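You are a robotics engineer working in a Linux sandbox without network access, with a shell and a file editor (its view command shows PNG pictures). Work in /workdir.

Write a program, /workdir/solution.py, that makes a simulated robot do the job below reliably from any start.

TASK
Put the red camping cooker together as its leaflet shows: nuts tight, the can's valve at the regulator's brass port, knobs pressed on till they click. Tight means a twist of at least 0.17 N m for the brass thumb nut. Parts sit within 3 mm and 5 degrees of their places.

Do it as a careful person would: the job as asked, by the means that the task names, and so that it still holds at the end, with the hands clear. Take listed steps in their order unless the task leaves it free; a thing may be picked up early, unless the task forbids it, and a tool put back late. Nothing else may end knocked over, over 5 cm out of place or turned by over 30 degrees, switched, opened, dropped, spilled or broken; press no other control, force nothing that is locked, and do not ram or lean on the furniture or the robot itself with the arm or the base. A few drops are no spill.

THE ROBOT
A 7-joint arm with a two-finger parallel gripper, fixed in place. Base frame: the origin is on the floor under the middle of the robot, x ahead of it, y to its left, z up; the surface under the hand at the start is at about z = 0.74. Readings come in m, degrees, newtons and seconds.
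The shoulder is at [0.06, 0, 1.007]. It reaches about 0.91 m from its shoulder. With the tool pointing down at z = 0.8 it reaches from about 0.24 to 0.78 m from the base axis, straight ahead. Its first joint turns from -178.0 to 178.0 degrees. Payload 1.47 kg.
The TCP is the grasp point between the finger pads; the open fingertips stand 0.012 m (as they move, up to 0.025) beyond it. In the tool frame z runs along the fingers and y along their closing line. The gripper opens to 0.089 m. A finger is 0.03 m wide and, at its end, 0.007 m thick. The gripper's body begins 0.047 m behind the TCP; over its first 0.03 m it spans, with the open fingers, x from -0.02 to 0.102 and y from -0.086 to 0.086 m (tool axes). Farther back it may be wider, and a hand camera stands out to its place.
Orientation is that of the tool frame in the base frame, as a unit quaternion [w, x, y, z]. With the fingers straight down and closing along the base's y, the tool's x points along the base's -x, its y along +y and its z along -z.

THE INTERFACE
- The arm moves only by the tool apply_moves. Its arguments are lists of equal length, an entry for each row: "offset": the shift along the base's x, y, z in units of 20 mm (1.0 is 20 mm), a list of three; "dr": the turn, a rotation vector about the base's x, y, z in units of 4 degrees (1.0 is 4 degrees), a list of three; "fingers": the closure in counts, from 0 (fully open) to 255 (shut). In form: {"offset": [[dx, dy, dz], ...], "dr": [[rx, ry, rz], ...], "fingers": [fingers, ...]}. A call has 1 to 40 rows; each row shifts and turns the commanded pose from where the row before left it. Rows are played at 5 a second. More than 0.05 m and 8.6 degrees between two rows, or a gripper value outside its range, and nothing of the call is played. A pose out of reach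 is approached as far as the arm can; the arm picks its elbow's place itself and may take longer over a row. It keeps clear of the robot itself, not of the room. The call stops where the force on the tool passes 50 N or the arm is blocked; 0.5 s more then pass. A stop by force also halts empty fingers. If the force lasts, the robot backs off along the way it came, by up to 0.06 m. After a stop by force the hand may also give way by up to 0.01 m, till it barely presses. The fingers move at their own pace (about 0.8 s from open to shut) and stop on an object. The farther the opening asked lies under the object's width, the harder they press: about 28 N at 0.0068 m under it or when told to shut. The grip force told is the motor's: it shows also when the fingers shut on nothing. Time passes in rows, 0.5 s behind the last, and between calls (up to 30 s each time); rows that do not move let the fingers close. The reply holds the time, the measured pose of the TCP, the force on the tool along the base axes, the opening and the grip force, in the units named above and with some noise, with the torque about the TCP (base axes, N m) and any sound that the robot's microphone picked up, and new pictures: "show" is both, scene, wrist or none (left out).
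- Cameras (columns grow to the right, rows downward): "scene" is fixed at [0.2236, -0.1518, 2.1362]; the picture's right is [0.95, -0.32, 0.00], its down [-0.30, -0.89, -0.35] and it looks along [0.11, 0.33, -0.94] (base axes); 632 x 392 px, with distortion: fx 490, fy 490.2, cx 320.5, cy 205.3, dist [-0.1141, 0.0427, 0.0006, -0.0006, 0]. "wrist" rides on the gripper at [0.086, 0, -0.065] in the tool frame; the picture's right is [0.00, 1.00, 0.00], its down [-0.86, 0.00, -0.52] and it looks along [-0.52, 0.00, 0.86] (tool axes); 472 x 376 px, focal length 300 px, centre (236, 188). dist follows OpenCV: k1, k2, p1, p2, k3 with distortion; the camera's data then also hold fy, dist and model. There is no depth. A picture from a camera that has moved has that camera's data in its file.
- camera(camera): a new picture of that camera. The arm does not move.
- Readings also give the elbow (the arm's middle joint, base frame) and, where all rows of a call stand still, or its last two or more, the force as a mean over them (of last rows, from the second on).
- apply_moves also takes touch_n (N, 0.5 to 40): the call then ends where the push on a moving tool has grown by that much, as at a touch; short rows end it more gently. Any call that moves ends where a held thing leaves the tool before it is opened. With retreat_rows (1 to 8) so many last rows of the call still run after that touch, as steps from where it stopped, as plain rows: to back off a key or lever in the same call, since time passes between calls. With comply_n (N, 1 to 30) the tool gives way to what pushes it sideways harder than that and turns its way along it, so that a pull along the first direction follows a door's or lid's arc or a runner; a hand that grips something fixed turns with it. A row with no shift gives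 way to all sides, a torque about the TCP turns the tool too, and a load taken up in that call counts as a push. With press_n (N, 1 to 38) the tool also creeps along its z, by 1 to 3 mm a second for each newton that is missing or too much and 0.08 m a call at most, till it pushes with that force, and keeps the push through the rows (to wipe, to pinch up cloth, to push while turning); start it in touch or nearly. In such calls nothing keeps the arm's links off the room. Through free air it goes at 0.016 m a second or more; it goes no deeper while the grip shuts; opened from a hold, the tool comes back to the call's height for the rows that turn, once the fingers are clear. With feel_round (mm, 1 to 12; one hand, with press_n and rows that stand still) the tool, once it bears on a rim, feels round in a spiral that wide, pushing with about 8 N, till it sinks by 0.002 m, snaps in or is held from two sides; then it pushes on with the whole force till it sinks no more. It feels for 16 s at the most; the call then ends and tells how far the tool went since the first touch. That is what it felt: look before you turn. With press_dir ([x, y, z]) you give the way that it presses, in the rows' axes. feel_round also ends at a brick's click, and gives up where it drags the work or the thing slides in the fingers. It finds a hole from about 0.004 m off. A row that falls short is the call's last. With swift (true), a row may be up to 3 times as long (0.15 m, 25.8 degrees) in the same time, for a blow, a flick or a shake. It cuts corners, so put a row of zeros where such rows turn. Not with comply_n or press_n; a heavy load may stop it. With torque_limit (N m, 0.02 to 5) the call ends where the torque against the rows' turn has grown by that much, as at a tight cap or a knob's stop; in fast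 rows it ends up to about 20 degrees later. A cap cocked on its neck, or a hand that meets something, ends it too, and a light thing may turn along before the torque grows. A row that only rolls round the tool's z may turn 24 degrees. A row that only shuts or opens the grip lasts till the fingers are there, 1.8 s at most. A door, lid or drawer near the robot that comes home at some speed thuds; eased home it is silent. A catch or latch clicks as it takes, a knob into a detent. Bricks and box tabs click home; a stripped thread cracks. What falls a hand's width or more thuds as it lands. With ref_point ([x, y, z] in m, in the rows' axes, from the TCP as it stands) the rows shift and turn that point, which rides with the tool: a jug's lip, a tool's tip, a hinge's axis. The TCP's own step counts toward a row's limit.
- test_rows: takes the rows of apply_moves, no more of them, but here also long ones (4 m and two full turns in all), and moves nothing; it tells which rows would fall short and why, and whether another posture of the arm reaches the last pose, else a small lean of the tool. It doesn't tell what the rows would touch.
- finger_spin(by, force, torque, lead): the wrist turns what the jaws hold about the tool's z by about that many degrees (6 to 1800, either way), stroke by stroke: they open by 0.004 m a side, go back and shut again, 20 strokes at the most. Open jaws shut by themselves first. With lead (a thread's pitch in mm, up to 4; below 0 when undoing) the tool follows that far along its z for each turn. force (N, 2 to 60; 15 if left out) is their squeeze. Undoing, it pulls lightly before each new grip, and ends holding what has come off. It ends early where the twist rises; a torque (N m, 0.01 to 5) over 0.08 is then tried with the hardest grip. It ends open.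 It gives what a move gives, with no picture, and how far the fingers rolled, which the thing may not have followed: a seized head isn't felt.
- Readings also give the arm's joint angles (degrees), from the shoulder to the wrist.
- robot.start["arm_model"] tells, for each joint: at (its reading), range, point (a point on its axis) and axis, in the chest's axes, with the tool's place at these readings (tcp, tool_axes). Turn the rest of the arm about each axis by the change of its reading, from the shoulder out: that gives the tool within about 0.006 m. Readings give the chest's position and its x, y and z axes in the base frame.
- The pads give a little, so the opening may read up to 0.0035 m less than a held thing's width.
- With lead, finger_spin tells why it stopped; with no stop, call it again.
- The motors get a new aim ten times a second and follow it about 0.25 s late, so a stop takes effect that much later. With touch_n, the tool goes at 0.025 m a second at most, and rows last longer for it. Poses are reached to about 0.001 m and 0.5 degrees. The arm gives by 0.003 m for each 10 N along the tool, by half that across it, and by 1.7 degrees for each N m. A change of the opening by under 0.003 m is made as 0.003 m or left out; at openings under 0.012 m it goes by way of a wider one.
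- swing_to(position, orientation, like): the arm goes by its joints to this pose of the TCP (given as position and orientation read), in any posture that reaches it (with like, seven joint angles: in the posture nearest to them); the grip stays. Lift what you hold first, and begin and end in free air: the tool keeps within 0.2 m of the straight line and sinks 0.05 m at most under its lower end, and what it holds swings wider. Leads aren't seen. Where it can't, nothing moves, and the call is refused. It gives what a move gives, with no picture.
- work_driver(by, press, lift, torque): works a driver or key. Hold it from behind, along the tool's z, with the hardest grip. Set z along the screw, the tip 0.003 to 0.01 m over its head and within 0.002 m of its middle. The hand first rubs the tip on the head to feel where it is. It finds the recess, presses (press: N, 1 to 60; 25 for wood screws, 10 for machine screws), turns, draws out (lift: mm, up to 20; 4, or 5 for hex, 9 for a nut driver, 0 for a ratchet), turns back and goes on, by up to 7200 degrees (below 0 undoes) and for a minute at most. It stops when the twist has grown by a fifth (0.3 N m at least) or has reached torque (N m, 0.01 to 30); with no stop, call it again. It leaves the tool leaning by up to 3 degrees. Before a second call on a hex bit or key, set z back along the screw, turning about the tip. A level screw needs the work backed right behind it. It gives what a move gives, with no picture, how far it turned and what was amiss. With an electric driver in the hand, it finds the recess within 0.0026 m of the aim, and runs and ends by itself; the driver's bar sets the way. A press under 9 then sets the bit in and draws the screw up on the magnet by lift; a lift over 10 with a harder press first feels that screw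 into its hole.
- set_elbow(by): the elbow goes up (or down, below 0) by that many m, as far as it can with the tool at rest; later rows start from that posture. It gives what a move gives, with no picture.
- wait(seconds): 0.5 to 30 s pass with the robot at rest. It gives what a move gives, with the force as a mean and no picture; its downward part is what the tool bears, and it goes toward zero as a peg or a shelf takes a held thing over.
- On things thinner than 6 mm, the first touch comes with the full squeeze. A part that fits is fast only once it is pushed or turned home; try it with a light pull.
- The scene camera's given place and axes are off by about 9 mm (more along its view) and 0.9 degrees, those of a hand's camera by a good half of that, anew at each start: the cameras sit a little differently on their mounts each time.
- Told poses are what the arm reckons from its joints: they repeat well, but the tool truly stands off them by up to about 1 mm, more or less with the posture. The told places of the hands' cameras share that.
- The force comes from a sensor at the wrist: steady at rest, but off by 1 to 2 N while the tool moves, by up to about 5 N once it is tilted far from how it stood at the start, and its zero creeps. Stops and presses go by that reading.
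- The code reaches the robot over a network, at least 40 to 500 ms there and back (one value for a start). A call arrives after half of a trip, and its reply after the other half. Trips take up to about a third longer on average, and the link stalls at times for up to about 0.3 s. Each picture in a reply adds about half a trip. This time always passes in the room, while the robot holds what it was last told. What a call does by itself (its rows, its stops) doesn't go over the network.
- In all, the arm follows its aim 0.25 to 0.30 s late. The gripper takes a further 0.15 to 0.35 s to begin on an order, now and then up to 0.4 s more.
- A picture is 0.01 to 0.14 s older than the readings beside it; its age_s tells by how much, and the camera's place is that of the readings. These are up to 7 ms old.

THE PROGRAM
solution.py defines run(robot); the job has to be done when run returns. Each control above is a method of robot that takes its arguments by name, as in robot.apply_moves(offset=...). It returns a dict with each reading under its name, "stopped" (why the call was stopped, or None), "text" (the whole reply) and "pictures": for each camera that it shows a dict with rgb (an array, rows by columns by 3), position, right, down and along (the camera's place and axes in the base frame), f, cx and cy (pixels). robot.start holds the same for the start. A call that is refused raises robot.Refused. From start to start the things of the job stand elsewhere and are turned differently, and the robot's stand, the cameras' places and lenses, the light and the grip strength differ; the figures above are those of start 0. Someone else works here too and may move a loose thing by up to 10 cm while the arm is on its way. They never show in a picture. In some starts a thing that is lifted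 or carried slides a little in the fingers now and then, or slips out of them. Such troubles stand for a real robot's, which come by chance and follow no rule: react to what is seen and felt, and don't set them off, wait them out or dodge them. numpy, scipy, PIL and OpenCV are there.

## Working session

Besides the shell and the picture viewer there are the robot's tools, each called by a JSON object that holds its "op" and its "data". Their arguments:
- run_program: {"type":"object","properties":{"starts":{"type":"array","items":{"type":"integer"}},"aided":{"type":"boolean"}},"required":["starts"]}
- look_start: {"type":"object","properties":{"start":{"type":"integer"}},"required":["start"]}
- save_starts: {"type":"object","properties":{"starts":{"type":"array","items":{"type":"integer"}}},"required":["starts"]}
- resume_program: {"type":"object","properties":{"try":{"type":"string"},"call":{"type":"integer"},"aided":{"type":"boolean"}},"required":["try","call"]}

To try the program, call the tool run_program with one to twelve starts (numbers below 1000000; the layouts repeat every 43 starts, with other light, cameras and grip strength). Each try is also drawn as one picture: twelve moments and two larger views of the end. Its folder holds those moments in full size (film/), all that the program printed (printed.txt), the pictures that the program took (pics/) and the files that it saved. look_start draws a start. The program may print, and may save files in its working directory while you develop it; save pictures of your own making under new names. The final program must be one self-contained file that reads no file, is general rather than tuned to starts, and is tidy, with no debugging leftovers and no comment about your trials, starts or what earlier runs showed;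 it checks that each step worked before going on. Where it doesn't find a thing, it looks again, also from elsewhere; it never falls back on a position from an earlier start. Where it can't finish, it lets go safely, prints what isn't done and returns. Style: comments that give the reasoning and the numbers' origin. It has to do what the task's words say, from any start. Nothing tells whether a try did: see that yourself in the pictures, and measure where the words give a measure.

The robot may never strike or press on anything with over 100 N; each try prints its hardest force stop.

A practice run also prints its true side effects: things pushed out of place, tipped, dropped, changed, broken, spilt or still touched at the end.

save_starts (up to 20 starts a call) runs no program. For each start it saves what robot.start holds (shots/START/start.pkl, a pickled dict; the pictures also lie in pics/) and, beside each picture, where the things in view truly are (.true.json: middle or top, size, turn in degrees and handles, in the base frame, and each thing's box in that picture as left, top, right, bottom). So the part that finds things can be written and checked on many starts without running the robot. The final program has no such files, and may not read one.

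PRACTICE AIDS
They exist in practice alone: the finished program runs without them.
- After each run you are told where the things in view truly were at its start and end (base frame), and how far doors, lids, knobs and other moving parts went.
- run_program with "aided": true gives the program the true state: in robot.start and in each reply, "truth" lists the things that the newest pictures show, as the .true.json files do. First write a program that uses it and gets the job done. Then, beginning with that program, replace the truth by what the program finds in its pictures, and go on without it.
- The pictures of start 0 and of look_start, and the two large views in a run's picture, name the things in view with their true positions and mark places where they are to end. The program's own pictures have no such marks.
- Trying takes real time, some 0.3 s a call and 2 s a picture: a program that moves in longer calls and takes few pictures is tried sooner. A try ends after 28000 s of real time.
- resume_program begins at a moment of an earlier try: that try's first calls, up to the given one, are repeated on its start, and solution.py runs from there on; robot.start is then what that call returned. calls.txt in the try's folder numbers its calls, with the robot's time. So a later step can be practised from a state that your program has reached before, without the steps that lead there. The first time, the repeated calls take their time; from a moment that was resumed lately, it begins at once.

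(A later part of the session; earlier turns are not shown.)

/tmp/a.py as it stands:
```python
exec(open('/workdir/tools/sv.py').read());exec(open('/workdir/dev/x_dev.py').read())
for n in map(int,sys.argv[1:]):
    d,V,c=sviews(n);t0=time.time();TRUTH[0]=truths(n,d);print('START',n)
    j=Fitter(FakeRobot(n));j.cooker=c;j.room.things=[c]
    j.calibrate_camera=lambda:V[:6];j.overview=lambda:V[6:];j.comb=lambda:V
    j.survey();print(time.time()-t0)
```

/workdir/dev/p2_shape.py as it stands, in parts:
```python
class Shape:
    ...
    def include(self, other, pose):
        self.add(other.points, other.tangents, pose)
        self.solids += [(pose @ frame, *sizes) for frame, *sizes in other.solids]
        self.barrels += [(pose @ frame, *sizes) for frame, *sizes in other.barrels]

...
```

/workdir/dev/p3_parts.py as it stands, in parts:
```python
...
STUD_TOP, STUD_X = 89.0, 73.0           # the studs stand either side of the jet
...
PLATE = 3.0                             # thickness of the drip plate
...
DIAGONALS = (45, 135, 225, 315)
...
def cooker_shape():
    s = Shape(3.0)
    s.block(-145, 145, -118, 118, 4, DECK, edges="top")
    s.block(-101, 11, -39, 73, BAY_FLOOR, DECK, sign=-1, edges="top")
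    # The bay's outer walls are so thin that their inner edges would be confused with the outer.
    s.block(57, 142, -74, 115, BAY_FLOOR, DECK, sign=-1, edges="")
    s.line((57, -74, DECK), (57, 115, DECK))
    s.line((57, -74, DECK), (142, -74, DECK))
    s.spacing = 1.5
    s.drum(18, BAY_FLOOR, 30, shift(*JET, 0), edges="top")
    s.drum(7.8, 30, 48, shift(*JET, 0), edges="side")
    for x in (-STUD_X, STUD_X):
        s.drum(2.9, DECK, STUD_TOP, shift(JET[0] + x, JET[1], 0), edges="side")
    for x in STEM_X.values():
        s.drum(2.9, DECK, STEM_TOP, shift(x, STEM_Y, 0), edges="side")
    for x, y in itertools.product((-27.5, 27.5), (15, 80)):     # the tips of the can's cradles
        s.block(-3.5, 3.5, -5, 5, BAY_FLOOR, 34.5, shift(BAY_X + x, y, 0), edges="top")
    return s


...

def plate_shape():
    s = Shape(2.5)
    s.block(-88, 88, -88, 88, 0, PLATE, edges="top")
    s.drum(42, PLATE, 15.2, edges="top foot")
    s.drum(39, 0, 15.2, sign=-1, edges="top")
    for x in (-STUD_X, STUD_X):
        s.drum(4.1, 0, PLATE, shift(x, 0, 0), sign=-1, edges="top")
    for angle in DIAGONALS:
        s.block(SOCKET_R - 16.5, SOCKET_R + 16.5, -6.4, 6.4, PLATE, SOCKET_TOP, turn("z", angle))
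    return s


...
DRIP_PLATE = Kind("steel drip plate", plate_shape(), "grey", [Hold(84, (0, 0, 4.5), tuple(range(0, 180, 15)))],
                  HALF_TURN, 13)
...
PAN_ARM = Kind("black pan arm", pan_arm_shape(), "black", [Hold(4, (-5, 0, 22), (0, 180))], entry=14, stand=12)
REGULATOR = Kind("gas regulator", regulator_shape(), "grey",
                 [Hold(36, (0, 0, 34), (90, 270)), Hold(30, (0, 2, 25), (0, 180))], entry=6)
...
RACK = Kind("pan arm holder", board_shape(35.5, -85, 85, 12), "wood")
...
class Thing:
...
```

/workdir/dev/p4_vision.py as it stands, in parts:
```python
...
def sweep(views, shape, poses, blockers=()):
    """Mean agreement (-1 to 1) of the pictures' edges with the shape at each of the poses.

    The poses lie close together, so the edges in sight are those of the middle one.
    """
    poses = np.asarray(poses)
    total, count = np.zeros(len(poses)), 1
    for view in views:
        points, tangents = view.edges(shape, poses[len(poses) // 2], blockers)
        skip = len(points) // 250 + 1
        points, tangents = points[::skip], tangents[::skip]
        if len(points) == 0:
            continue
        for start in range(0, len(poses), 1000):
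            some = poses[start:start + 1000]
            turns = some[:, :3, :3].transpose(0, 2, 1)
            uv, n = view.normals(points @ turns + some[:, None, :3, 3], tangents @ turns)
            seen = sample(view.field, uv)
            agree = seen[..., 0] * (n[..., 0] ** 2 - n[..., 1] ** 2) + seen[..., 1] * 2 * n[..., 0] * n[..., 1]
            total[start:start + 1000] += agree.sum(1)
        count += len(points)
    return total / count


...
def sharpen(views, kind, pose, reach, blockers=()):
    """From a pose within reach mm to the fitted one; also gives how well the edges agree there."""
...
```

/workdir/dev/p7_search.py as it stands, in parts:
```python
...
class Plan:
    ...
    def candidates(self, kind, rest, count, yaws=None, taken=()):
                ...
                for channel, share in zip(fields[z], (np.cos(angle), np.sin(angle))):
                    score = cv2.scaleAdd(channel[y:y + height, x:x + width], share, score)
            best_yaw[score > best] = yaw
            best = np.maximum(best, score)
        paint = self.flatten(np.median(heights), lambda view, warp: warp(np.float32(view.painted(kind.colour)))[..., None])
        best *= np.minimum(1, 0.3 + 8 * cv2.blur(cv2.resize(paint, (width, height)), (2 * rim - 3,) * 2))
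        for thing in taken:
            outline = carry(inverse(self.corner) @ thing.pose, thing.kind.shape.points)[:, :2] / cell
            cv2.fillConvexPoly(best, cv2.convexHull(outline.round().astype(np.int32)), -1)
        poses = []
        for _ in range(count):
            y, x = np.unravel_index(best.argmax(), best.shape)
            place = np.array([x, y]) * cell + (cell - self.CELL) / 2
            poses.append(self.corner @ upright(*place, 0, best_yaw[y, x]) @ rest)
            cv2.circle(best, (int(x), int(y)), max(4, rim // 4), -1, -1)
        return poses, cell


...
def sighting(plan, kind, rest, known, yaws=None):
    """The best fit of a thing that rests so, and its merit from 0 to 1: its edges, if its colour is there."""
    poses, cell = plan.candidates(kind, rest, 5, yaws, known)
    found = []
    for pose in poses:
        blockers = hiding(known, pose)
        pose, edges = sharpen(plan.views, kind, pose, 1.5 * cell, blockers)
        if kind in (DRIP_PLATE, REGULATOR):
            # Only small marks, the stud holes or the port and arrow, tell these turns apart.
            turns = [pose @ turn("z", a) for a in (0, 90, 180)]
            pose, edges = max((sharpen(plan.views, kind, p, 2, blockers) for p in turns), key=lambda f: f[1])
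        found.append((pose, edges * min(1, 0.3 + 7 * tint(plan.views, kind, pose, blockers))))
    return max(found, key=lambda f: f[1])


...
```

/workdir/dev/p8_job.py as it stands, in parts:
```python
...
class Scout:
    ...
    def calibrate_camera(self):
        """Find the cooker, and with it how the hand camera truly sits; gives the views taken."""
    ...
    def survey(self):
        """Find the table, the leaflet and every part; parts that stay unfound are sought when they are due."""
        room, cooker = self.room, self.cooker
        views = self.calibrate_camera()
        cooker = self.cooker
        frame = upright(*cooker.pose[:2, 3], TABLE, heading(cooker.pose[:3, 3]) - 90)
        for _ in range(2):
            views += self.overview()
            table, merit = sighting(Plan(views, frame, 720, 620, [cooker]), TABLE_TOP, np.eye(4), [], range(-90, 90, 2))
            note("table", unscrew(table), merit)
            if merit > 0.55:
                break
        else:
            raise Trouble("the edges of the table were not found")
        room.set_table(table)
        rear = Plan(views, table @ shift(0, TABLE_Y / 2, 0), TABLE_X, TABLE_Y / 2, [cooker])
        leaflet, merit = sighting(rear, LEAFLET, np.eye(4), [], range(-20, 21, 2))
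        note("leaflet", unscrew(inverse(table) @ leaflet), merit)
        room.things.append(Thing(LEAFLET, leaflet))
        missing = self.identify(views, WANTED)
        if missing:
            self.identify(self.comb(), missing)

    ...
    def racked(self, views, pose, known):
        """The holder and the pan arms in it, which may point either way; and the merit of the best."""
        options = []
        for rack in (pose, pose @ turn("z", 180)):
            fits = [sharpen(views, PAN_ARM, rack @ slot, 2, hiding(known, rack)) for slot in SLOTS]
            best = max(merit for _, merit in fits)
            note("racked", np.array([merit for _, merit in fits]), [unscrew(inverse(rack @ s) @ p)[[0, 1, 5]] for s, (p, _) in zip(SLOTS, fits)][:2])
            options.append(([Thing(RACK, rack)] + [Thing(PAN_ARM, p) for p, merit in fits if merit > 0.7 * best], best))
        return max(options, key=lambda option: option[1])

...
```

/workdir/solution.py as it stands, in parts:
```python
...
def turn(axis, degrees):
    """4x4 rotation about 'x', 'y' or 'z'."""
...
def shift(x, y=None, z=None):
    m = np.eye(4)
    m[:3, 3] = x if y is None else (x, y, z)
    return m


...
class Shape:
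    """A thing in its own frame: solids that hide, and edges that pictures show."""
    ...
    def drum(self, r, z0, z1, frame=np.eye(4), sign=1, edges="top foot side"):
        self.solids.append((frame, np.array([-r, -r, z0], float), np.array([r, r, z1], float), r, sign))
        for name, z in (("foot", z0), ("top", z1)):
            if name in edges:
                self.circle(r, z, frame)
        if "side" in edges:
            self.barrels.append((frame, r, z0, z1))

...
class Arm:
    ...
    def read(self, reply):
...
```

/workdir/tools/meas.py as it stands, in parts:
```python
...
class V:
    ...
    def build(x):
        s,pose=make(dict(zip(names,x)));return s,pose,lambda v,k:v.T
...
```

View /workdir/v/a.png

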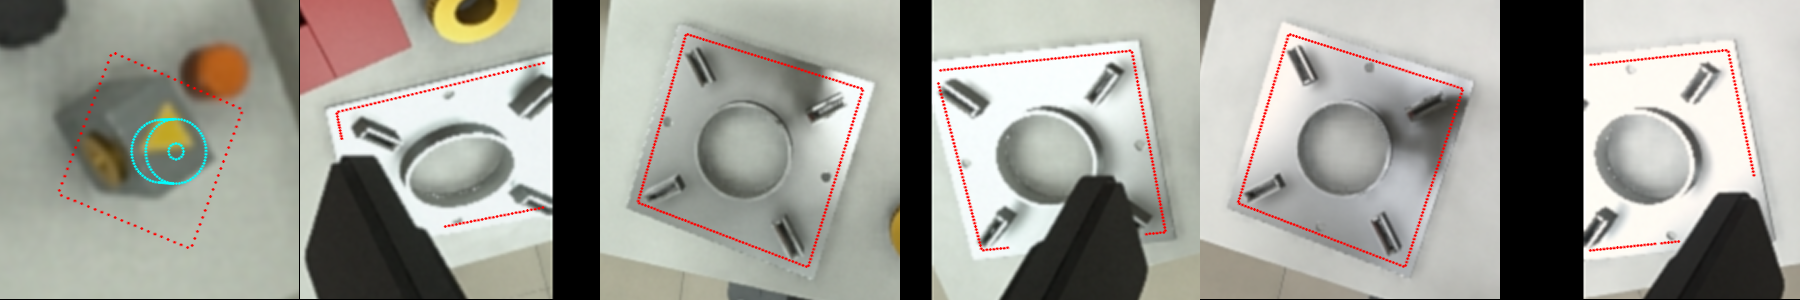

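```bash
cd /workdir && python3 - <<'EOF'
s=open('dev/p7_search.py').read()
i=s.index('        if kind in (DRIP_PLATE, REGULATOR):');j=s.index('        found.append((pose, edges *')
s=s[:i]+'''        # Only small marks tell the plate's quarter turns apart, and the regulator's half turns.
        if kind is DRIP_PLATE:
            turns = [pose, pose @ turn("z", 90)]
            pose = max(turns, key=lambda p: sweep(plan.views, stud_holes_shape(), [p], blockers)[0])
        elif kind is REGULATOR:
            turned = sharpen(plan.views, kind, pose @ turn("z", 180), 3, blockers)
            pose, edges = max((pose, edges), turned, key=lambda f: f[1])
'''+s[j:]
s=s.replace('''            cv2.fillConvexPoly(best, cv2.convexHull(outline.round().astype(np.int32)), -1)
''','''            outline = cv2.convexHull(outline.round().astype(np.int32))
            cv2.fillConvexPoly(best, outline, -1)
            cv2.polylines(best, [outline], True, -1, int(14 / cell) + 1)    # no part is narrower than this
''')
open('dev/p7_search.py','w').write(s)
s=open('dev/p3_parts.py').read()
s=s.replace('''def plate_shape():
''','''def stud_holes_shape():
    s = Shape(1.0)
    for x in (-STUD_X, STUD_X):
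        s.drum(4.1, 0, PLATE, shift(x, 0, 0), sign=-1, edges="top")
    return s


def plate_shape():
''').replace('''    for x in (-STUD_X, STUD_X):
        s.drum(4.1, 0, PLATE, shift(x, 0, 0), sign=-1, edges="top")
    for angle in DIAGONALS:''','''    s.include(stud_holes_shape(), np.eye(4))
    for angle in DIAGONALS:''')
open('dev/p3_parts.py','w').write(s)
s=open('dev/p4_vision.py').read()
s=s.replace("    total, count = np.zeros(len(poses)), 1\n","    total, count = np.zeros(len(poses)), 8      # so that a few edges that agree by chance count little\n")
open('dev/p4_vision.py','w').write(s)
s=open('dev/p8_job.py').read()
s=s.replace('''            options.append(([Thing(RACK, rack)] + [Thing(PAN_ARM, p) for p, merit in fits if merit > 0.7 * best], best))
''','''            arms = [Thing(PAN_ARM, p) for p, merit in fits if merit > 0.7 * best]
            options.append(([Thing(RACK, rack)] + arms, 1.4 * best))    # a third of their edges is black on black
''')
s=s.replace("        room, cooker = self.room, self.cooker\n        views = self.calibrate_camera()\n        cooker = self.cooker\n","        views = self.calibrate_camera()\n        room, cooker = self.room, self.cooker\n")
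open('dev/p8_job.py','w').write(s)
EOF
python3 /tmp/a.py 7 9 > /tmp/o1 & python3 /tmp/a.py 41 35 > /tmp/o2; wait; cat /tmp/o1 /tmp/o2 | grep -E "START|m=0\.[0-5]|yaw-?[1-9][0-9]|T.*[ \[-][4-9]\..*tilt|T.*[0-9][0-9]\..*tilt" | cut -c1-150
cat > build.sh <<'EOF'
#!/bin/bash
# ./build.sh: dev build with notes;  ./build.sh final: without them;  other args: extra dev files
cd /workdir
if [ "$1" = final ]; then cat dev/p?_*.py | grep -vE '^\s*note\(' > solution.py; else cat dev/p?_*.py dev/x_dev.py "$@" > solution.py; fi
EOF
./build.sh
```

```text
START 7
  found slim butane can [860.  106.3 746. ] m=0.59 T[ 2.   0.7 -0.2] tilt90/0 yaw0
  found gas regulator [595.7 -45.4 740. ] m=0.51 T[ 1.3 -0.9  0. ] tilt0/0 yaw-1
START 9
START 41
START 35
  found gas regulator [617.4  56.6 740. ] m=0.57 T[ 1.3 -0.8 -0. ] tilt0/0 yaw-0
```

{"op": "run_program", "data": {"starts": [2,3,9,18], "aided": true}}

```text
start 2: the program ran to its end; ended at 1094 s after 495 calls; force stops 0; side effects: none; picture: runs/018_start2/film.png
truly, at the start (base frame, m): red camping cooker middle [0.514, -0.08, 0.784], turned -92.0 degrees; burner body middle [0.499, 0.151, 0.767], turned -80.0 degrees; brass flame ring middle [0.62, 0.151, 0.749], turned -116.0 degrees; black burner top middle [0.296, 0.028, 0.748], turned -81.0 degrees; steel drip plate middle [0.35, 0.24, 0.748], turned -93.0 degrees; wind guard ring middle [0.575, 0.29, 0.754], turned 119.0 degrees; black pan arm middle [0.301, -0.308, 0.774], turned -90.0 degrees; black pan arm middle [0.343, -0.308, 0.774], turned -90.0 degrees; black pan arm middle [0.385, -0.307, 0.774], turned -90.0 degrees; black pan arm middle [0.427, -0.307, 0.774], turned -90.0 degrees; gas regulator middle [0.301, -0.396, 0.767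], turned -111.0 degrees; slim butane can middle [0.563, -0.454, 0.771], turned -101.0 degrees; red bay cover middle [0.618, -0.3, 0.753], turned -96.0 degrees; brass thumb nut middle [0.322, -0.084, 0.751], turned 5.0 degrees; brass thumb nut middle [0.306, -0.135, 0.751], turned 73.0 degrees; black gas knob middle [0.417, -0.407, 0.75], turned -88.0 degrees
truly, at the end (base frame, m): red camping cooker middle [0.513, -0.079, 0.784], turned -91.0 degrees; burner body middle [0.532, -0.034, 0.797], turned -95.0 degrees; brass flame ring middle [0.532, -0.035, 0.826], turned -58.0 degrees; black burner top middle [0.533, -0.035, 0.837], turned 127.0 degrees; steel drip plate middle [0.532, -0.034, 0.824], turned -91.0 degrees; wind guard ring middle [0.533, -0.033, 0.833], turned 43.0 degrees; black pan arm middle [0.578, -0.081, 0.841], turned -46.0 degrees; black pan arm middle [0.58, 0.011, 0.841], turned 45.0 degrees; black pan arm middle [0.488, 0.013, 0.841], turned 134.0 degrees; black pan arm middle [0.471, 0.23, 0.751], turned -67.0 degrees; gas regulator middle [0.301, -0.396, 0.767], turned -111.0 degrees; slim butane can middle [0.563, -0.454, 0.771], turned -101.0 degrees; red bay cover middle [0.618, -0.3, 0.753], turned -96.0 degrees; brass thumb nut middle [0.533, 0.038, 0.83], turned 16.0 degrees; brass thumb nut middle [0.53, -0.108, 0.83], turned 68.0 degrees; black gas knob middle [0.417, -0.407, 0.75], turned -88.0 degrees
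0.] 0.59 0.59
  [109] t=929 refit red camping cooker d=[ 0.9  1.3 -1.3 -0.  -0.  -0.1] f=0.35 gap=4.0 T[-2.  -0.5  1.7] tilt0/0 yaw-0
  [110] t=931 held black pan arm d=[-0. -0. -0. -0. -0. -0.] f=0.88 gap=4.0 T[-6.7 -6.1  6.7] tilt3/0 yaw-0 [0. 0. 0.] 0.62 0.62
  [111] t=931 refit red camping cooker d=[ 1.1  1.4 -1.4 -0.  -0.   0. ] f=0.45 gap=4.0 T[-2.3 -0.6  1.7] tilt0/0 yaw-0
  t=936 lowered [0.1 0.4 6.7] [0.1 0.9 0. ] stopped in row 13: the force on the tool changed by as much 
  t=953 felt [0.4 2.4 6.6] [-0.1  0.9  6.9] None None
  [112] t=958 held black pan arm d=[-0.   0.1  0.  -0.  -0.  -0. ] f=0.82 gap=4.0 T[-6.7 -5.6  7.1] tilt3/0 yaw-0 [-3.  0. -1.] 0.61 0.59
  [113] t=958 refit red camping cooker d=[ 1.1  1.5 -1.7 -0.  -0.  -0.1] f=0.52 gap=4.0 T[-2.2 -0.8  2.1] tilt0/0 yaw-0
  [114] t=960 held black pan arm d=[ 0.  -0.   0.   0.   0.   0.1] f=0.78 gap=4.0 T[-6.  -5.9  6.3] tilt3/0 yaw-0 [ 0.  2. -1.] 0.59 0.57
  [115] t=960 refit red camping cooker d=[ 0.5  0.1 -0.2 -0.  -0.   0.1] f=0.31 gap=4.0 T[-2.7 -0.9  2.3] tilt0/0 yaw-0
  t=964 lowered [0.5 0.1 8. ] [-0.2  0.6  0.3] stopped in row 12: the force on the tool changed by as much 
  t=982 felt [ 1.4 -0.7  8. ] [-0.1  0.5  7. ] None None
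  t=983 TROUBLE the black pan arm does not go into its place
  [116] t=990 held black pan arm d=[-0.1 -0.   0.1  0.  -0.  -0.2] f=0.87 gap=4.0 T[ 3.9 -8.9  6.5] tilt3/0 yaw1 [0. 0. 0.] 0.74 0.74
  [117] t=992 held black pan arm d=[ 0.1  0.1  0.   0.  -0.  -0. ] f=0.88 gap=4.0 T[ 3.7 -8.1  6.7] tilt4/0 yaw-0 [0. 0. 0.] 0.70 0.70
  t=998 lowered [-0.4  0.2 -2.3] [-0.1  0.5 -0.8] 
  t=1002 way black pan arm (180, 0) 0.43 0.50 False
  [118] t=1012 refit black pan arm d=[-3.2  5.8 -0.3 -0.   0.   0.1] f=0.29 gap=16.7 T[ -3.8   9.8 -10.7] tilt51/0 yaw0
  t=1012 TROUBLE the black pan arm is not where it was
  t=1034 racked [-0.1 -0.1 -0.1 -0.1] [array([-2.2, -1.8, -2.1]), array([-2.3,  1.9, -1.3])]
  t=1034 racked [-0.1 -0.1 -0.1 -0.1] [array([-2.3, -2.3, -3.4]), array([ 0.2,  0.9, -2.8])]
  found pan arm holder [483.7 102.6 740. ] m=-0.10 
  t=1088 racked [0.2 0.2 0.1 0.2] [array([-3.1,  1.3,  4. ]), array([ 0.7, -1.1,  0.4])]
  t=1088 racked [0.2 0.2 0.2 0.2] [array([-1.9, -0.9,  1. ]), array([ 1.7, -1.9,  3.9])]
  found pan arm holder [ 363.  -310.2  740. ] m=0.31 
Stopped because the black pan arm was not found. Not fitted: black pan arm, gas regulator, slim butane can, red bay cover, orange spark button, blue lock knob, black gas knob
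t=1094 cpu 55.917188818

start 3: the program ran to its end; ended at 1613 s after 720 calls; force stops 0; side effects: none; picture: runs/018_start3/film.png
truly, at the start (base frame, m): red camping cooker middle [0.551, 0.024, 0.784], turned -91.0 degrees; burner body middle [0.657, 0.231, 0.767], turned -30.0 degrees; brass flame ring middle [0.334, 0.18, 0.749], turned -114.0 degrees; black burner top middle [0.351, 0.073, 0.748], turned -54.0 degrees; steel drip plate middle [0.394, 0.33, 0.748], turned 2.0 degrees; wind guard ring middle [0.658, 0.374, 0.754], turned 53.0 degrees; black pan arm middle [0.322, -0.182, 0.774], turned -90.0 degrees; black pan arm middle [0.364, -0.182, 0.774], turned -90.0 degrees; black pan arm middle [0.406, -0.182, 0.774], turned -90.0 degrees; black pan arm middle [0.448, -0.182, 0.774], turned -90.0 degrees; gas regulator middle [0.286, -0.302, 0.767], turned -53.0 degrees; slim butane can middle [0.55, -0.341, 0.771], turned -93.0 degrees; red bay cover middle [0.587, -0.205, 0.753], turned -92.0 degrees; brass thumb nut middle [0.362, -0.03, 0.751], turned -57.0 degrees; brass thumb nut middle [0.3, 0.0, 0.751], turned -112.0 degrees; black gas knob middle [0.415, -0.29, 0.75], turned 78.0 degrees
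truly, at the end (base frame, m): red camping cooker middle [0.55, 0.024, 0.784], turned -91.0 degrees; black burner top middle [0.569, 0.069, 0.837], turned -72.0 degrees; steel drip plate middle [0.569, 0.068, 0.824], turned -91.0 degrees; wind guard ring middle [0.569, 0.068, 0.833], turned 6.0 degrees; black pan arm middle [0.61, 0.024, 0.841], turned -46.0 degrees; black pan arm middle [0.616, 0.113, 0.841], turned 44.0 degrees; black pan arm middle [0.523, 0.115, 0.841], turned 133.0 degrees; black pan arm middle [0.522, 0.023, 0.841], turned -136.0 degrees; red bay cover middle [0.569, -0.075, 0.822], turned -91.0 degrees; brass thumb nut middle [0.57, 0.141, 0.83], turned 17.0 degrees; brass thumb nut middle [0.567, -0.005, 0.83], turned 146.0 degrees; black gas knob middle [0.452, -0.074, 0.826], turned 96.0 degrees; orange spark button middle [0.457, 0.126, 0.825], turned 127.0 degrees; blue lock knob middle [0.454, 0.006, 0.828], turned -91.0 degrees; pan arm holder middle [0.384, -0.185, 0.752], turned -90.0 degrees; cooker leaflet middle [0.824, 0.03, 0.873], turned -90.0 degrees
0
  t=1542 lowered [ 0.6 -0.4  0.1] [-1.8  0.1  3.8] 
  t=1546 way black gas knob (0, 0) 0.20 0.78 False
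  [212] t=1553 refit black gas knob d=[ 0.1 -0.2  0.1  0.  -0.   0. ] f=0.79 gap=46.8 T[-0.4  0.4 -0.1] tilt0/0
  [213] t=1560 refit black gas knob d=[-0.1  0.1  0.  -0.  -0.  -0. ] f=0.65 gap=46.8 T[-0.3  0.3 -0.1] tilt0/0
  [214] t=1560 refit black gas knob d=[ 0.3 -0.1  0.4  0.  -0.   0. ] f=0.70 gap=46.8 T[-0.6  0.4 -0.5] tilt0/0
  [215] t=1563 held black gas knob d=[-0.1 -0.2  0.1  0.   0.   0. ] f=0.55 gap=31.3 T[-0.5  0.6 -0.6] tilt0/0 [ 9.  2. -3.] 0.46 0.38
  [216] t=1570 held black gas knob d=[ 0.  -0.1  0.1 -0.  -0.   0. ] f=0.58 gap=31.3 T[-0.2  0.3 -0.3] tilt0/0 [0. 0. 0.] 0.47 0.47
  [217] t=1570 refit red camping cooker d=[ 0.5 -0.8  0.3  0.  -0.  -0.1] f=0.29 gap=31.3 T[-2.4  0.3 -0. ] tilt0/2 yaw1
  [218] t=1573 held black gas knob d=[ 0.1 -0.   0.1  0.   0.   0. ] f=0.64 gap=31.3 T[ 0.1  0.2 -0.8] tilt0/1 [0. 0. 0.] 0.47 0.47
  [219] t=1573 refit red camping cooker d=[ 0.7 -0.8  0.5 -0.   0.  -0.2] f=0.30 gap=31.3 T[-2.6  0.4 -0.3] tilt0/2 yaw1
  t=1577 lowered [ 0.1 -1.2 10.9] [-1.5 -1.2  1.2] stopped in row 5: the force on the tool changed by as much a
  t=1580 felt [ 1.1 -2.2  2.9] [-3.6 -1.3  9.7] stopped in row 4: it sank and bears again, or is held from two sides; the commanded pose is now the measured one None
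  [220] t=1586 held black gas knob d=[ 0.  -0.   0.1  0.   0.   0. ] f=0.62 gap=31.3 T[ 0.4  0.7 -0.1] tilt0/0 [0. 0. 0.] 0.48 0.48
  [221] t=1586 refit red camping cooker d=[ 0.6 -0.9  0.5 -0.   0.  -0.2] f=0.32 gap=31.3 T[-2.5  0.4 -0.2] tilt0/2 yaw1
  [222] t=1588 held black gas knob d=[ 0.1 -0.   0.1 -0.  -0.   0. ] f=0.68 gap=31.3 T[-0.9  0.8 -0.2] tilt0/0 [0. 0. 0.] 0.47 0.47
  [223] t=1588 refit red camping cooker d=[ 0.7 -0.8  0.4 -0.   0.  -0.1] f=0.21 gap=31.3 T[-2.6  0.4 -0.1] tilt0/2 yaw1
  t=1593 lowered [ 0.6 -0.7 11.6] [-1.1 -0.2  1.4] stopped in row 6: the force on the tool changed by as much a
  t=1598 felt [ 0.9 -2.2  1.5] [-2.3 -1.  12.9] stopped in row 4: it sank and bears again, or is held from two sides; the commanded pose is now the measured one snap
  [224] t=1608 refit red camping cooker d=[ 0.2 -0.2  0.  -0.   0.   0. ] f=0.22 gap=38.9 T[-2.  -0.2  0.2] tilt0/2 yaw0
  [225] t=1608 refit black gas knob d=[ 0.9 -2.7  1.1 -0.3 -1.6  0.1] f=0.83 gap=38.9 T[-0.2  0.6 -0.3] tilt0/2
  t=1608 sits [ 2.6  1.   1.1  1.6 -0.3  0.1] 0.83
  t=1608 NOT SEATED
The cooker is put together.
t=1613 cpu 63.314357057

start 9: the program ran to its end; ended at 1918 s after 959 calls; force stops 0; side effects: none; picture: runs/018_start9/film.png
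truly, at the start (base frame, m): red camping cooker middle [0.564, 0.319, 0.784], turned 48.0 degrees; burner body middle [0.473, 0.507, 0.767], turned -38.0 degrees; brass flame ring middle [0.312, 0.278, 0.749], turned -67.0 degrees; black burner top middle [0.382, 0.193, 0.748], turned -60.0 degrees; steel drip plate middle [0.231, 0.413, 0.748], turned -54.0 degrees; wind guard ring middle [0.391, 0.663, 0.754], turned -33.0 degrees; black pan arm middle [0.56, 0.044, 0.774], turned -48.0 degrees; black pan arm middle [0.591, 0.072, 0.774], turned -48.0 degrees; black pan arm middle [0.623, 0.1, 0.774], turned -48.0 degrees; black pan arm middle [0.654, 0.127, 0.774], turned -48.0 degrees; gas regulator middle [0.593, -0.046, 0.767], turned 40.0 degrees; slim butane can middle [0.888, 0.129, 0.771], turned -56.0 degrees; red bay cover middle [0.773, 0.217, 0.753], turned -46.0 degrees; brass thumb nut middle [0.466, 0.133, 0.751], turned -48.0 degrees; brass thumb nut middle [0.401, 0.12, 0.751], turned -150.0 degrees; black gas knob middle [0.69, 0.015, 0.75], turned 132.0 degrees
truly, at the end (base frame, m): red camping cooker middle [0.563, 0.32, 0.784], turned 48.0 degrees; burner body middle [0.521, 0.297, 0.797], turned -48.0 degrees; brass flame ring middle [0.521, 0.298, 0.826], turned -168.0 degrees; black burner top middle [0.522, 0.298, 0.837], turned 83.0 degrees; steel drip plate middle [0.521, 0.297, 0.824], turned -132.0 degrees; wind guard ring middle [0.521, 0.298, 0.833], turned 4.0 degrees; black pan arm middle [0.517, 0.363, 0.841], turned 94.0 degrees; black pan arm middle [0.455, 0.293, 0.841], turned -176.0 degrees; black pan arm middle [0.525, 0.233, 0.841], turned -86.0 degrees; black pan arm middle [0.589, 0.319, 0.837], turned 58.0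 degrees; red bay cover middle [0.614, 0.408, 0.822], turned -132.0 degrees; brass thumb nut middle [0.472, 0.243, 0.83], turned 54.0 degrees; brass thumb nut middle [0.569, 0.352, 0.83], turned -147.0 degrees; black gas knob middle [0.69, 0.015, 0.75], turned 132.0 degrees; orange spark button middle [0.568, 0.181, 0.825], turned -64.0 degrees; blue lock knob middle [0.443, 0.104, 0.752], turned 50.0 degrees
/4 yaw-1
  [289] t=1844 held blue lock knob d=[ 0.  -0.1  0.   0.  -0.  -0. ] f=0.65 gap=26.9  [ 9. -1.  0.] 0.47 0.42
  [290] t=1844 refit red camping cooker d=[-1.1 -0.1 -0.3 -0.   0.   0.1] f=0.41 gap=26.9 T[ 1.2 -2.3  0.1] tilt0/4 yaw-1
  t=1849 lowered [ 0.2 -0.6 10.4] [-0.6 -1.5  0.2] stopped in row 7: the force on the tool changed by as much a
  t=1852 felt [-0.7 -0.9  2.1] [-2.2 -2.2  8.3] stopped in row 4: it sank and bears again, or is held from two sides; the commanded pose is now the measured one None
  [291] t=1857 held blue lock knob d=[ 1.2 -0.8  0.8 -4.2 -8.5  0. ] f=0.54 gap=26.9  [ 9. -1. -1.] 0.53 0.40
  [292] t=1857 refit red camping cooker d=[-1.3  0.1 -0.2 -0.   0.   0. ] f=0.40 gap=26.9 T[ 1.4 -2.4 -0.1] tilt0/4 yaw-1
  [293] t=1860 held blue lock knob d=[ 0.1  0.  -0.1 -0.   0.  -0. ] f=0.68 gap=26.9  [0. 0. 0.] 0.51 0.51
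  [294] t=1860 refit red camping cooker d=[-0.6  0.1 -0.3  0.  -0.   0.1] f=0.31 gap=26.9 T[ 0.8 -2.5  0.1] tilt0/4 yaw-1
  t=1865 lowered [ 0.6 -1.4  5.6] [ 1.4 -2.8  1.1] stopped in row 10: the force on the tool changed by as much 
  t=1873 felt [-0.9 -1.7  2.9] [-0.3 -2.   8.3] stopped in row 4: it sank and bears again, or is held from two sides; the commanded pose is now the measured one None
  [295] t=1877 held blue lock knob d=[-0.  0.  0. -0.  0. -0.] f=0.65 gap=26.9  [ 6.  0. -1.] 0.49 0.40
  [296] t=1877 refit red camping cooker d=[-1.   0.2 -0.4 -0.   0.  -0.1] f=0.41 gap=26.9 T[ 1.2 -2.6  0.2] tilt0/4 yaw-1
  [297] t=1879 held blue lock knob d=[ 0. -0. -0. -0.  0. -0.] f=0.70 gap=26.9  [ 3.  0. -1.] 0.46 0.40
  [298] t=1879 refit red camping cooker d=[-0.4  0.2 -0.4  0.  -0.   0.1] f=0.38 gap=26.9 T[ 0.6 -2.6  0.2] tilt0/4 yaw-1
  t=1885 lowered [ 0.1 -0.9  2.8] [ 0.3 -1.9  0.5] stopped in row 13: the force on the tool changed by as much 
  t=1892 felt [-1.4 -2.2  2.5] [-0.8 -1.8  8.5] stopped in row 4: it sank and bears again, or is held from two sides; the commanded pose is now the measured one None
  t=1894 TROUBLE the blue lock knob does not go into its place
  [299] t=1902 held blue lock knob d=[-0.1 -0.   0.1 -0.   0.  -0. ] f=0.63 gap=26.9  [-3.  0. -1.] 0.54 0.51
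  [300] t=1905 held blue lock knob d=[-0.  0.  0. -0.  0. -0.] f=0.66 gap=26.9  [0. 0. 0.] 0.52 0.52
  t=1910 lowered [0.2 0.1 0.8] [-0.1 -0.6  0.2] stopped in row 12: the force on the tool changed by as much 
Stopped because the blue lock knob does not go into its place. Not fitted: blue lock knob, black gas knob
t=1918 cpu 79.10824223

start 18: the program ran to its end; ended at 542 s after 264 calls; force stops 0; side effects: none; picture: runs/018_start18/film.png
truly, at the start (base frame, m): red camping cooker middle [0.4, 0.433, 0.784], turned -143.0 degrees; burner body middle [0.324, 0.632, 0.767], turned -12.0 degrees; brass flame ring middle [0.161, 0.345, 0.749], turned 52.0 degrees; black burner top middle [0.23, 0.239, 0.748], turned 137.0 degrees; steel drip plate middle [0.135, 0.534, 0.748], turned -139.0 degrees; wind guard ring middle [0.288, 0.765, 0.754], turned -6.0 degrees; black pan arm middle [0.41, 0.133, 0.774], turned -41.0 degrees; black pan arm middle [0.438, 0.165, 0.774], turned -41.0 degrees; black pan arm middle [0.465, 0.197, 0.774], turned -41.0 degrees; black pan arm middle [0.492, 0.229, 0.774], turned -41.0 degrees; gas regulator middle [0.554, 0.007, 0.767], turned 127.0 degrees; slim butane can middle [0.625, 0.191, 0.771], turned -47.0 degrees; red bay cover middle [0.594, 0.343, 0.753], turned -45.0 degrees; brass thumb nut middle [0.317, 0.243, 0.751], turned 156.0 degrees; brass thumb nut middle [0.288, 0.205, 0.751], turned 60.0 degrees; black gas knob middle [0.475, 0.085, 0.75], turned -38.0 degrees
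truly, at the end (base frame, m): red camping cooker middle [0.4, 0.433, 0.784], turned -143.0 degrees; burner body middle [0.446, 0.447, 0.797], turned -21.0 degrees; brass flame ring middle [0.161, 0.345, 0.749], turned 52.0 degrees; black burner top middle [0.23, 0.239, 0.748], turned 137.0 degrees; steel drip plate middle [0.446, 0.447, 0.824], turned -143.0 degrees; wind guard ring middle [0.288, 0.765, 0.754], turned -6.0 degrees; black pan arm middle [0.41, 0.133, 0.774], turned -41.0 degrees; black pan arm middle [0.438, 0.165, 0.774], turned -41.0 degrees; black pan arm middle [0.465, 0.197, 0.774], turned -41.0 degrees; black pan arm middle [0.492, 0.229, 0.774], turned -41.0 degrees; gas regulator middle [0.554, 0.007, 0.767], turned 127.0 degrees; slim butane can middle [0.625, 0.191, 0.771], turned -47.0 degrees; red bay cover middle [0.594, 0.343, 0.753], turned -45.0 degrees; brass thumb nut middle [0.317, 0.243, 0.751], turned 156.0 degrees; brass thumb nut middle [0.504, 0.49, 0.83], turned 46.0 degrees; black gas knob middle [0.475, 0.085, 0.75], turned -38.0 degrees
ss thumb nut d=[-0.7  0.3 -0.  -0.  -0.   0. ] f=0.64 gap=36.0 T[ 0.6 -1.   0. ] tilt0/0
  [31] t=382 refit brass thumb nut d=[0. 0. 0. 0. 0. 0.] f=0.00 gap=36.0 T[ 0.6 -1.   0. ] tilt0/0
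  t=382 TROUBLE the brass thumb nut has moved away
  found brass thumb nut [316.6 243.9 740. ] m=0.81 T[ 0.4 -0.9  0. ] tilt0/0
  t=401 way brass thumb nut (0, 0) 0.48 0.25 False
  [32] t=408 refit brass thumb nut d=[ 0.3 -0.2 -0.   0.   0.   0. ] f=0.69 gap=37.7 T[ 0.1 -0.7  0. ] tilt0/0
  [33] t=413 refit brass thumb nut d=[0. 0. 0. 0. 0. 0.] f=0.00 gap=37.7 T[ 0.1 -0.7  0. ] tilt0/0
  t=413 TROUBLE the brass thumb nut has moved away
  found brass thumb nut [316.6 244.  740. ] m=0.82 T[ 0.4 -1.   0. ] tilt0/0
  t=432 way brass thumb nut (0, 0) 0.48 0.25 False
  [34] t=439 refit brass thumb nut d=[ 0.2 -0.1  0.  -0.  -0.  -0. ] f=0.88 gap=38.1 T[ 0.2 -0.8 -0. ] tilt0/0
  [35] t=444 refit brass thumb nut d=[0. 0. 0. 0. 0. 0.] f=0.00 gap=38.1 T[ 0.2 -0.8 -0. ] tilt0/0
  t=444 TROUBLE the brass thumb nut has moved away
  found brass thumb nut [316.6 244.  740. ] m=0.82 T[ 0.4 -1.   0. ] tilt0/0
  t=463 way brass thumb nut (0, 0) 0.48 0.25 False
  [36] t=472 refit brass thumb nut d=[ 0.4 -0.5 -0.  -0.   0.   0. ] f=0.71 gap=37.7 T[ 0.1 -0.5  0. ] tilt0/0
  [37] t=477 refit brass thumb nut d=[0. 0. 0. 0. 0. 0.] f=0.00 gap=37.7 T[ 0.1 -0.5  0. ] tilt0/0
  t=477 TROUBLE the brass thumb nut has moved away
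  found brass thumb nut [316.5 243.9 740. ] m=0.82 T[ 0.5 -0.9  0. ] tilt0/0
  t=494 way brass thumb nut (0, 0) 0.48 0.25 False
  [38] t=501 refit brass thumb nut d=[ 0.4 -0.2 -0.   0.   0.  -0. ] f=0.78 gap=37.7 T[ 0.2 -0.7  0. ] tilt0/0
  [39] t=506 refit brass thumb nut d=[0. 0. 0. 0. 0. 0.] f=0.00 gap=37.7 T[ 0.2 -0.7  0. ] tilt0/0
  t=506 TROUBLE the brass thumb nut has moved away
  found brass thumb nut [316.6 244.1 740. ] m=0.81 T[ 0.4 -1.1  0. ] tilt0/0
  t=524 way brass thumb nut (0, 0) 0.48 0.25 False
  [40] t=531 refit brass thumb nut d=[ 0.3 -0.4  0.   0.   0.   0. ] f=0.75 gap=37.7 T[ 0.2 -0.7 -0. ] tilt0/0
  [41] t=536 refit brass thumb nut d=[0. 0. 0. 0. 0. 0.] f=0.00 gap=37.1 T[ 0.2 -0.7 -0. ] tilt0/0
  t=536 TROUBLE the brass thumb nut has moved away
Stopped because the brass thumb nut has moved away. Not fitted: brass thumb nut, brass flame ring, black burner top, wind guard ring, black pan arm, black pan arm, black pan arm, black pan arm, gas regulator, slim butane can, red bay cover, orange spark button, blue lock knob, black gas knob
t=542 cpu 40.977263828
```

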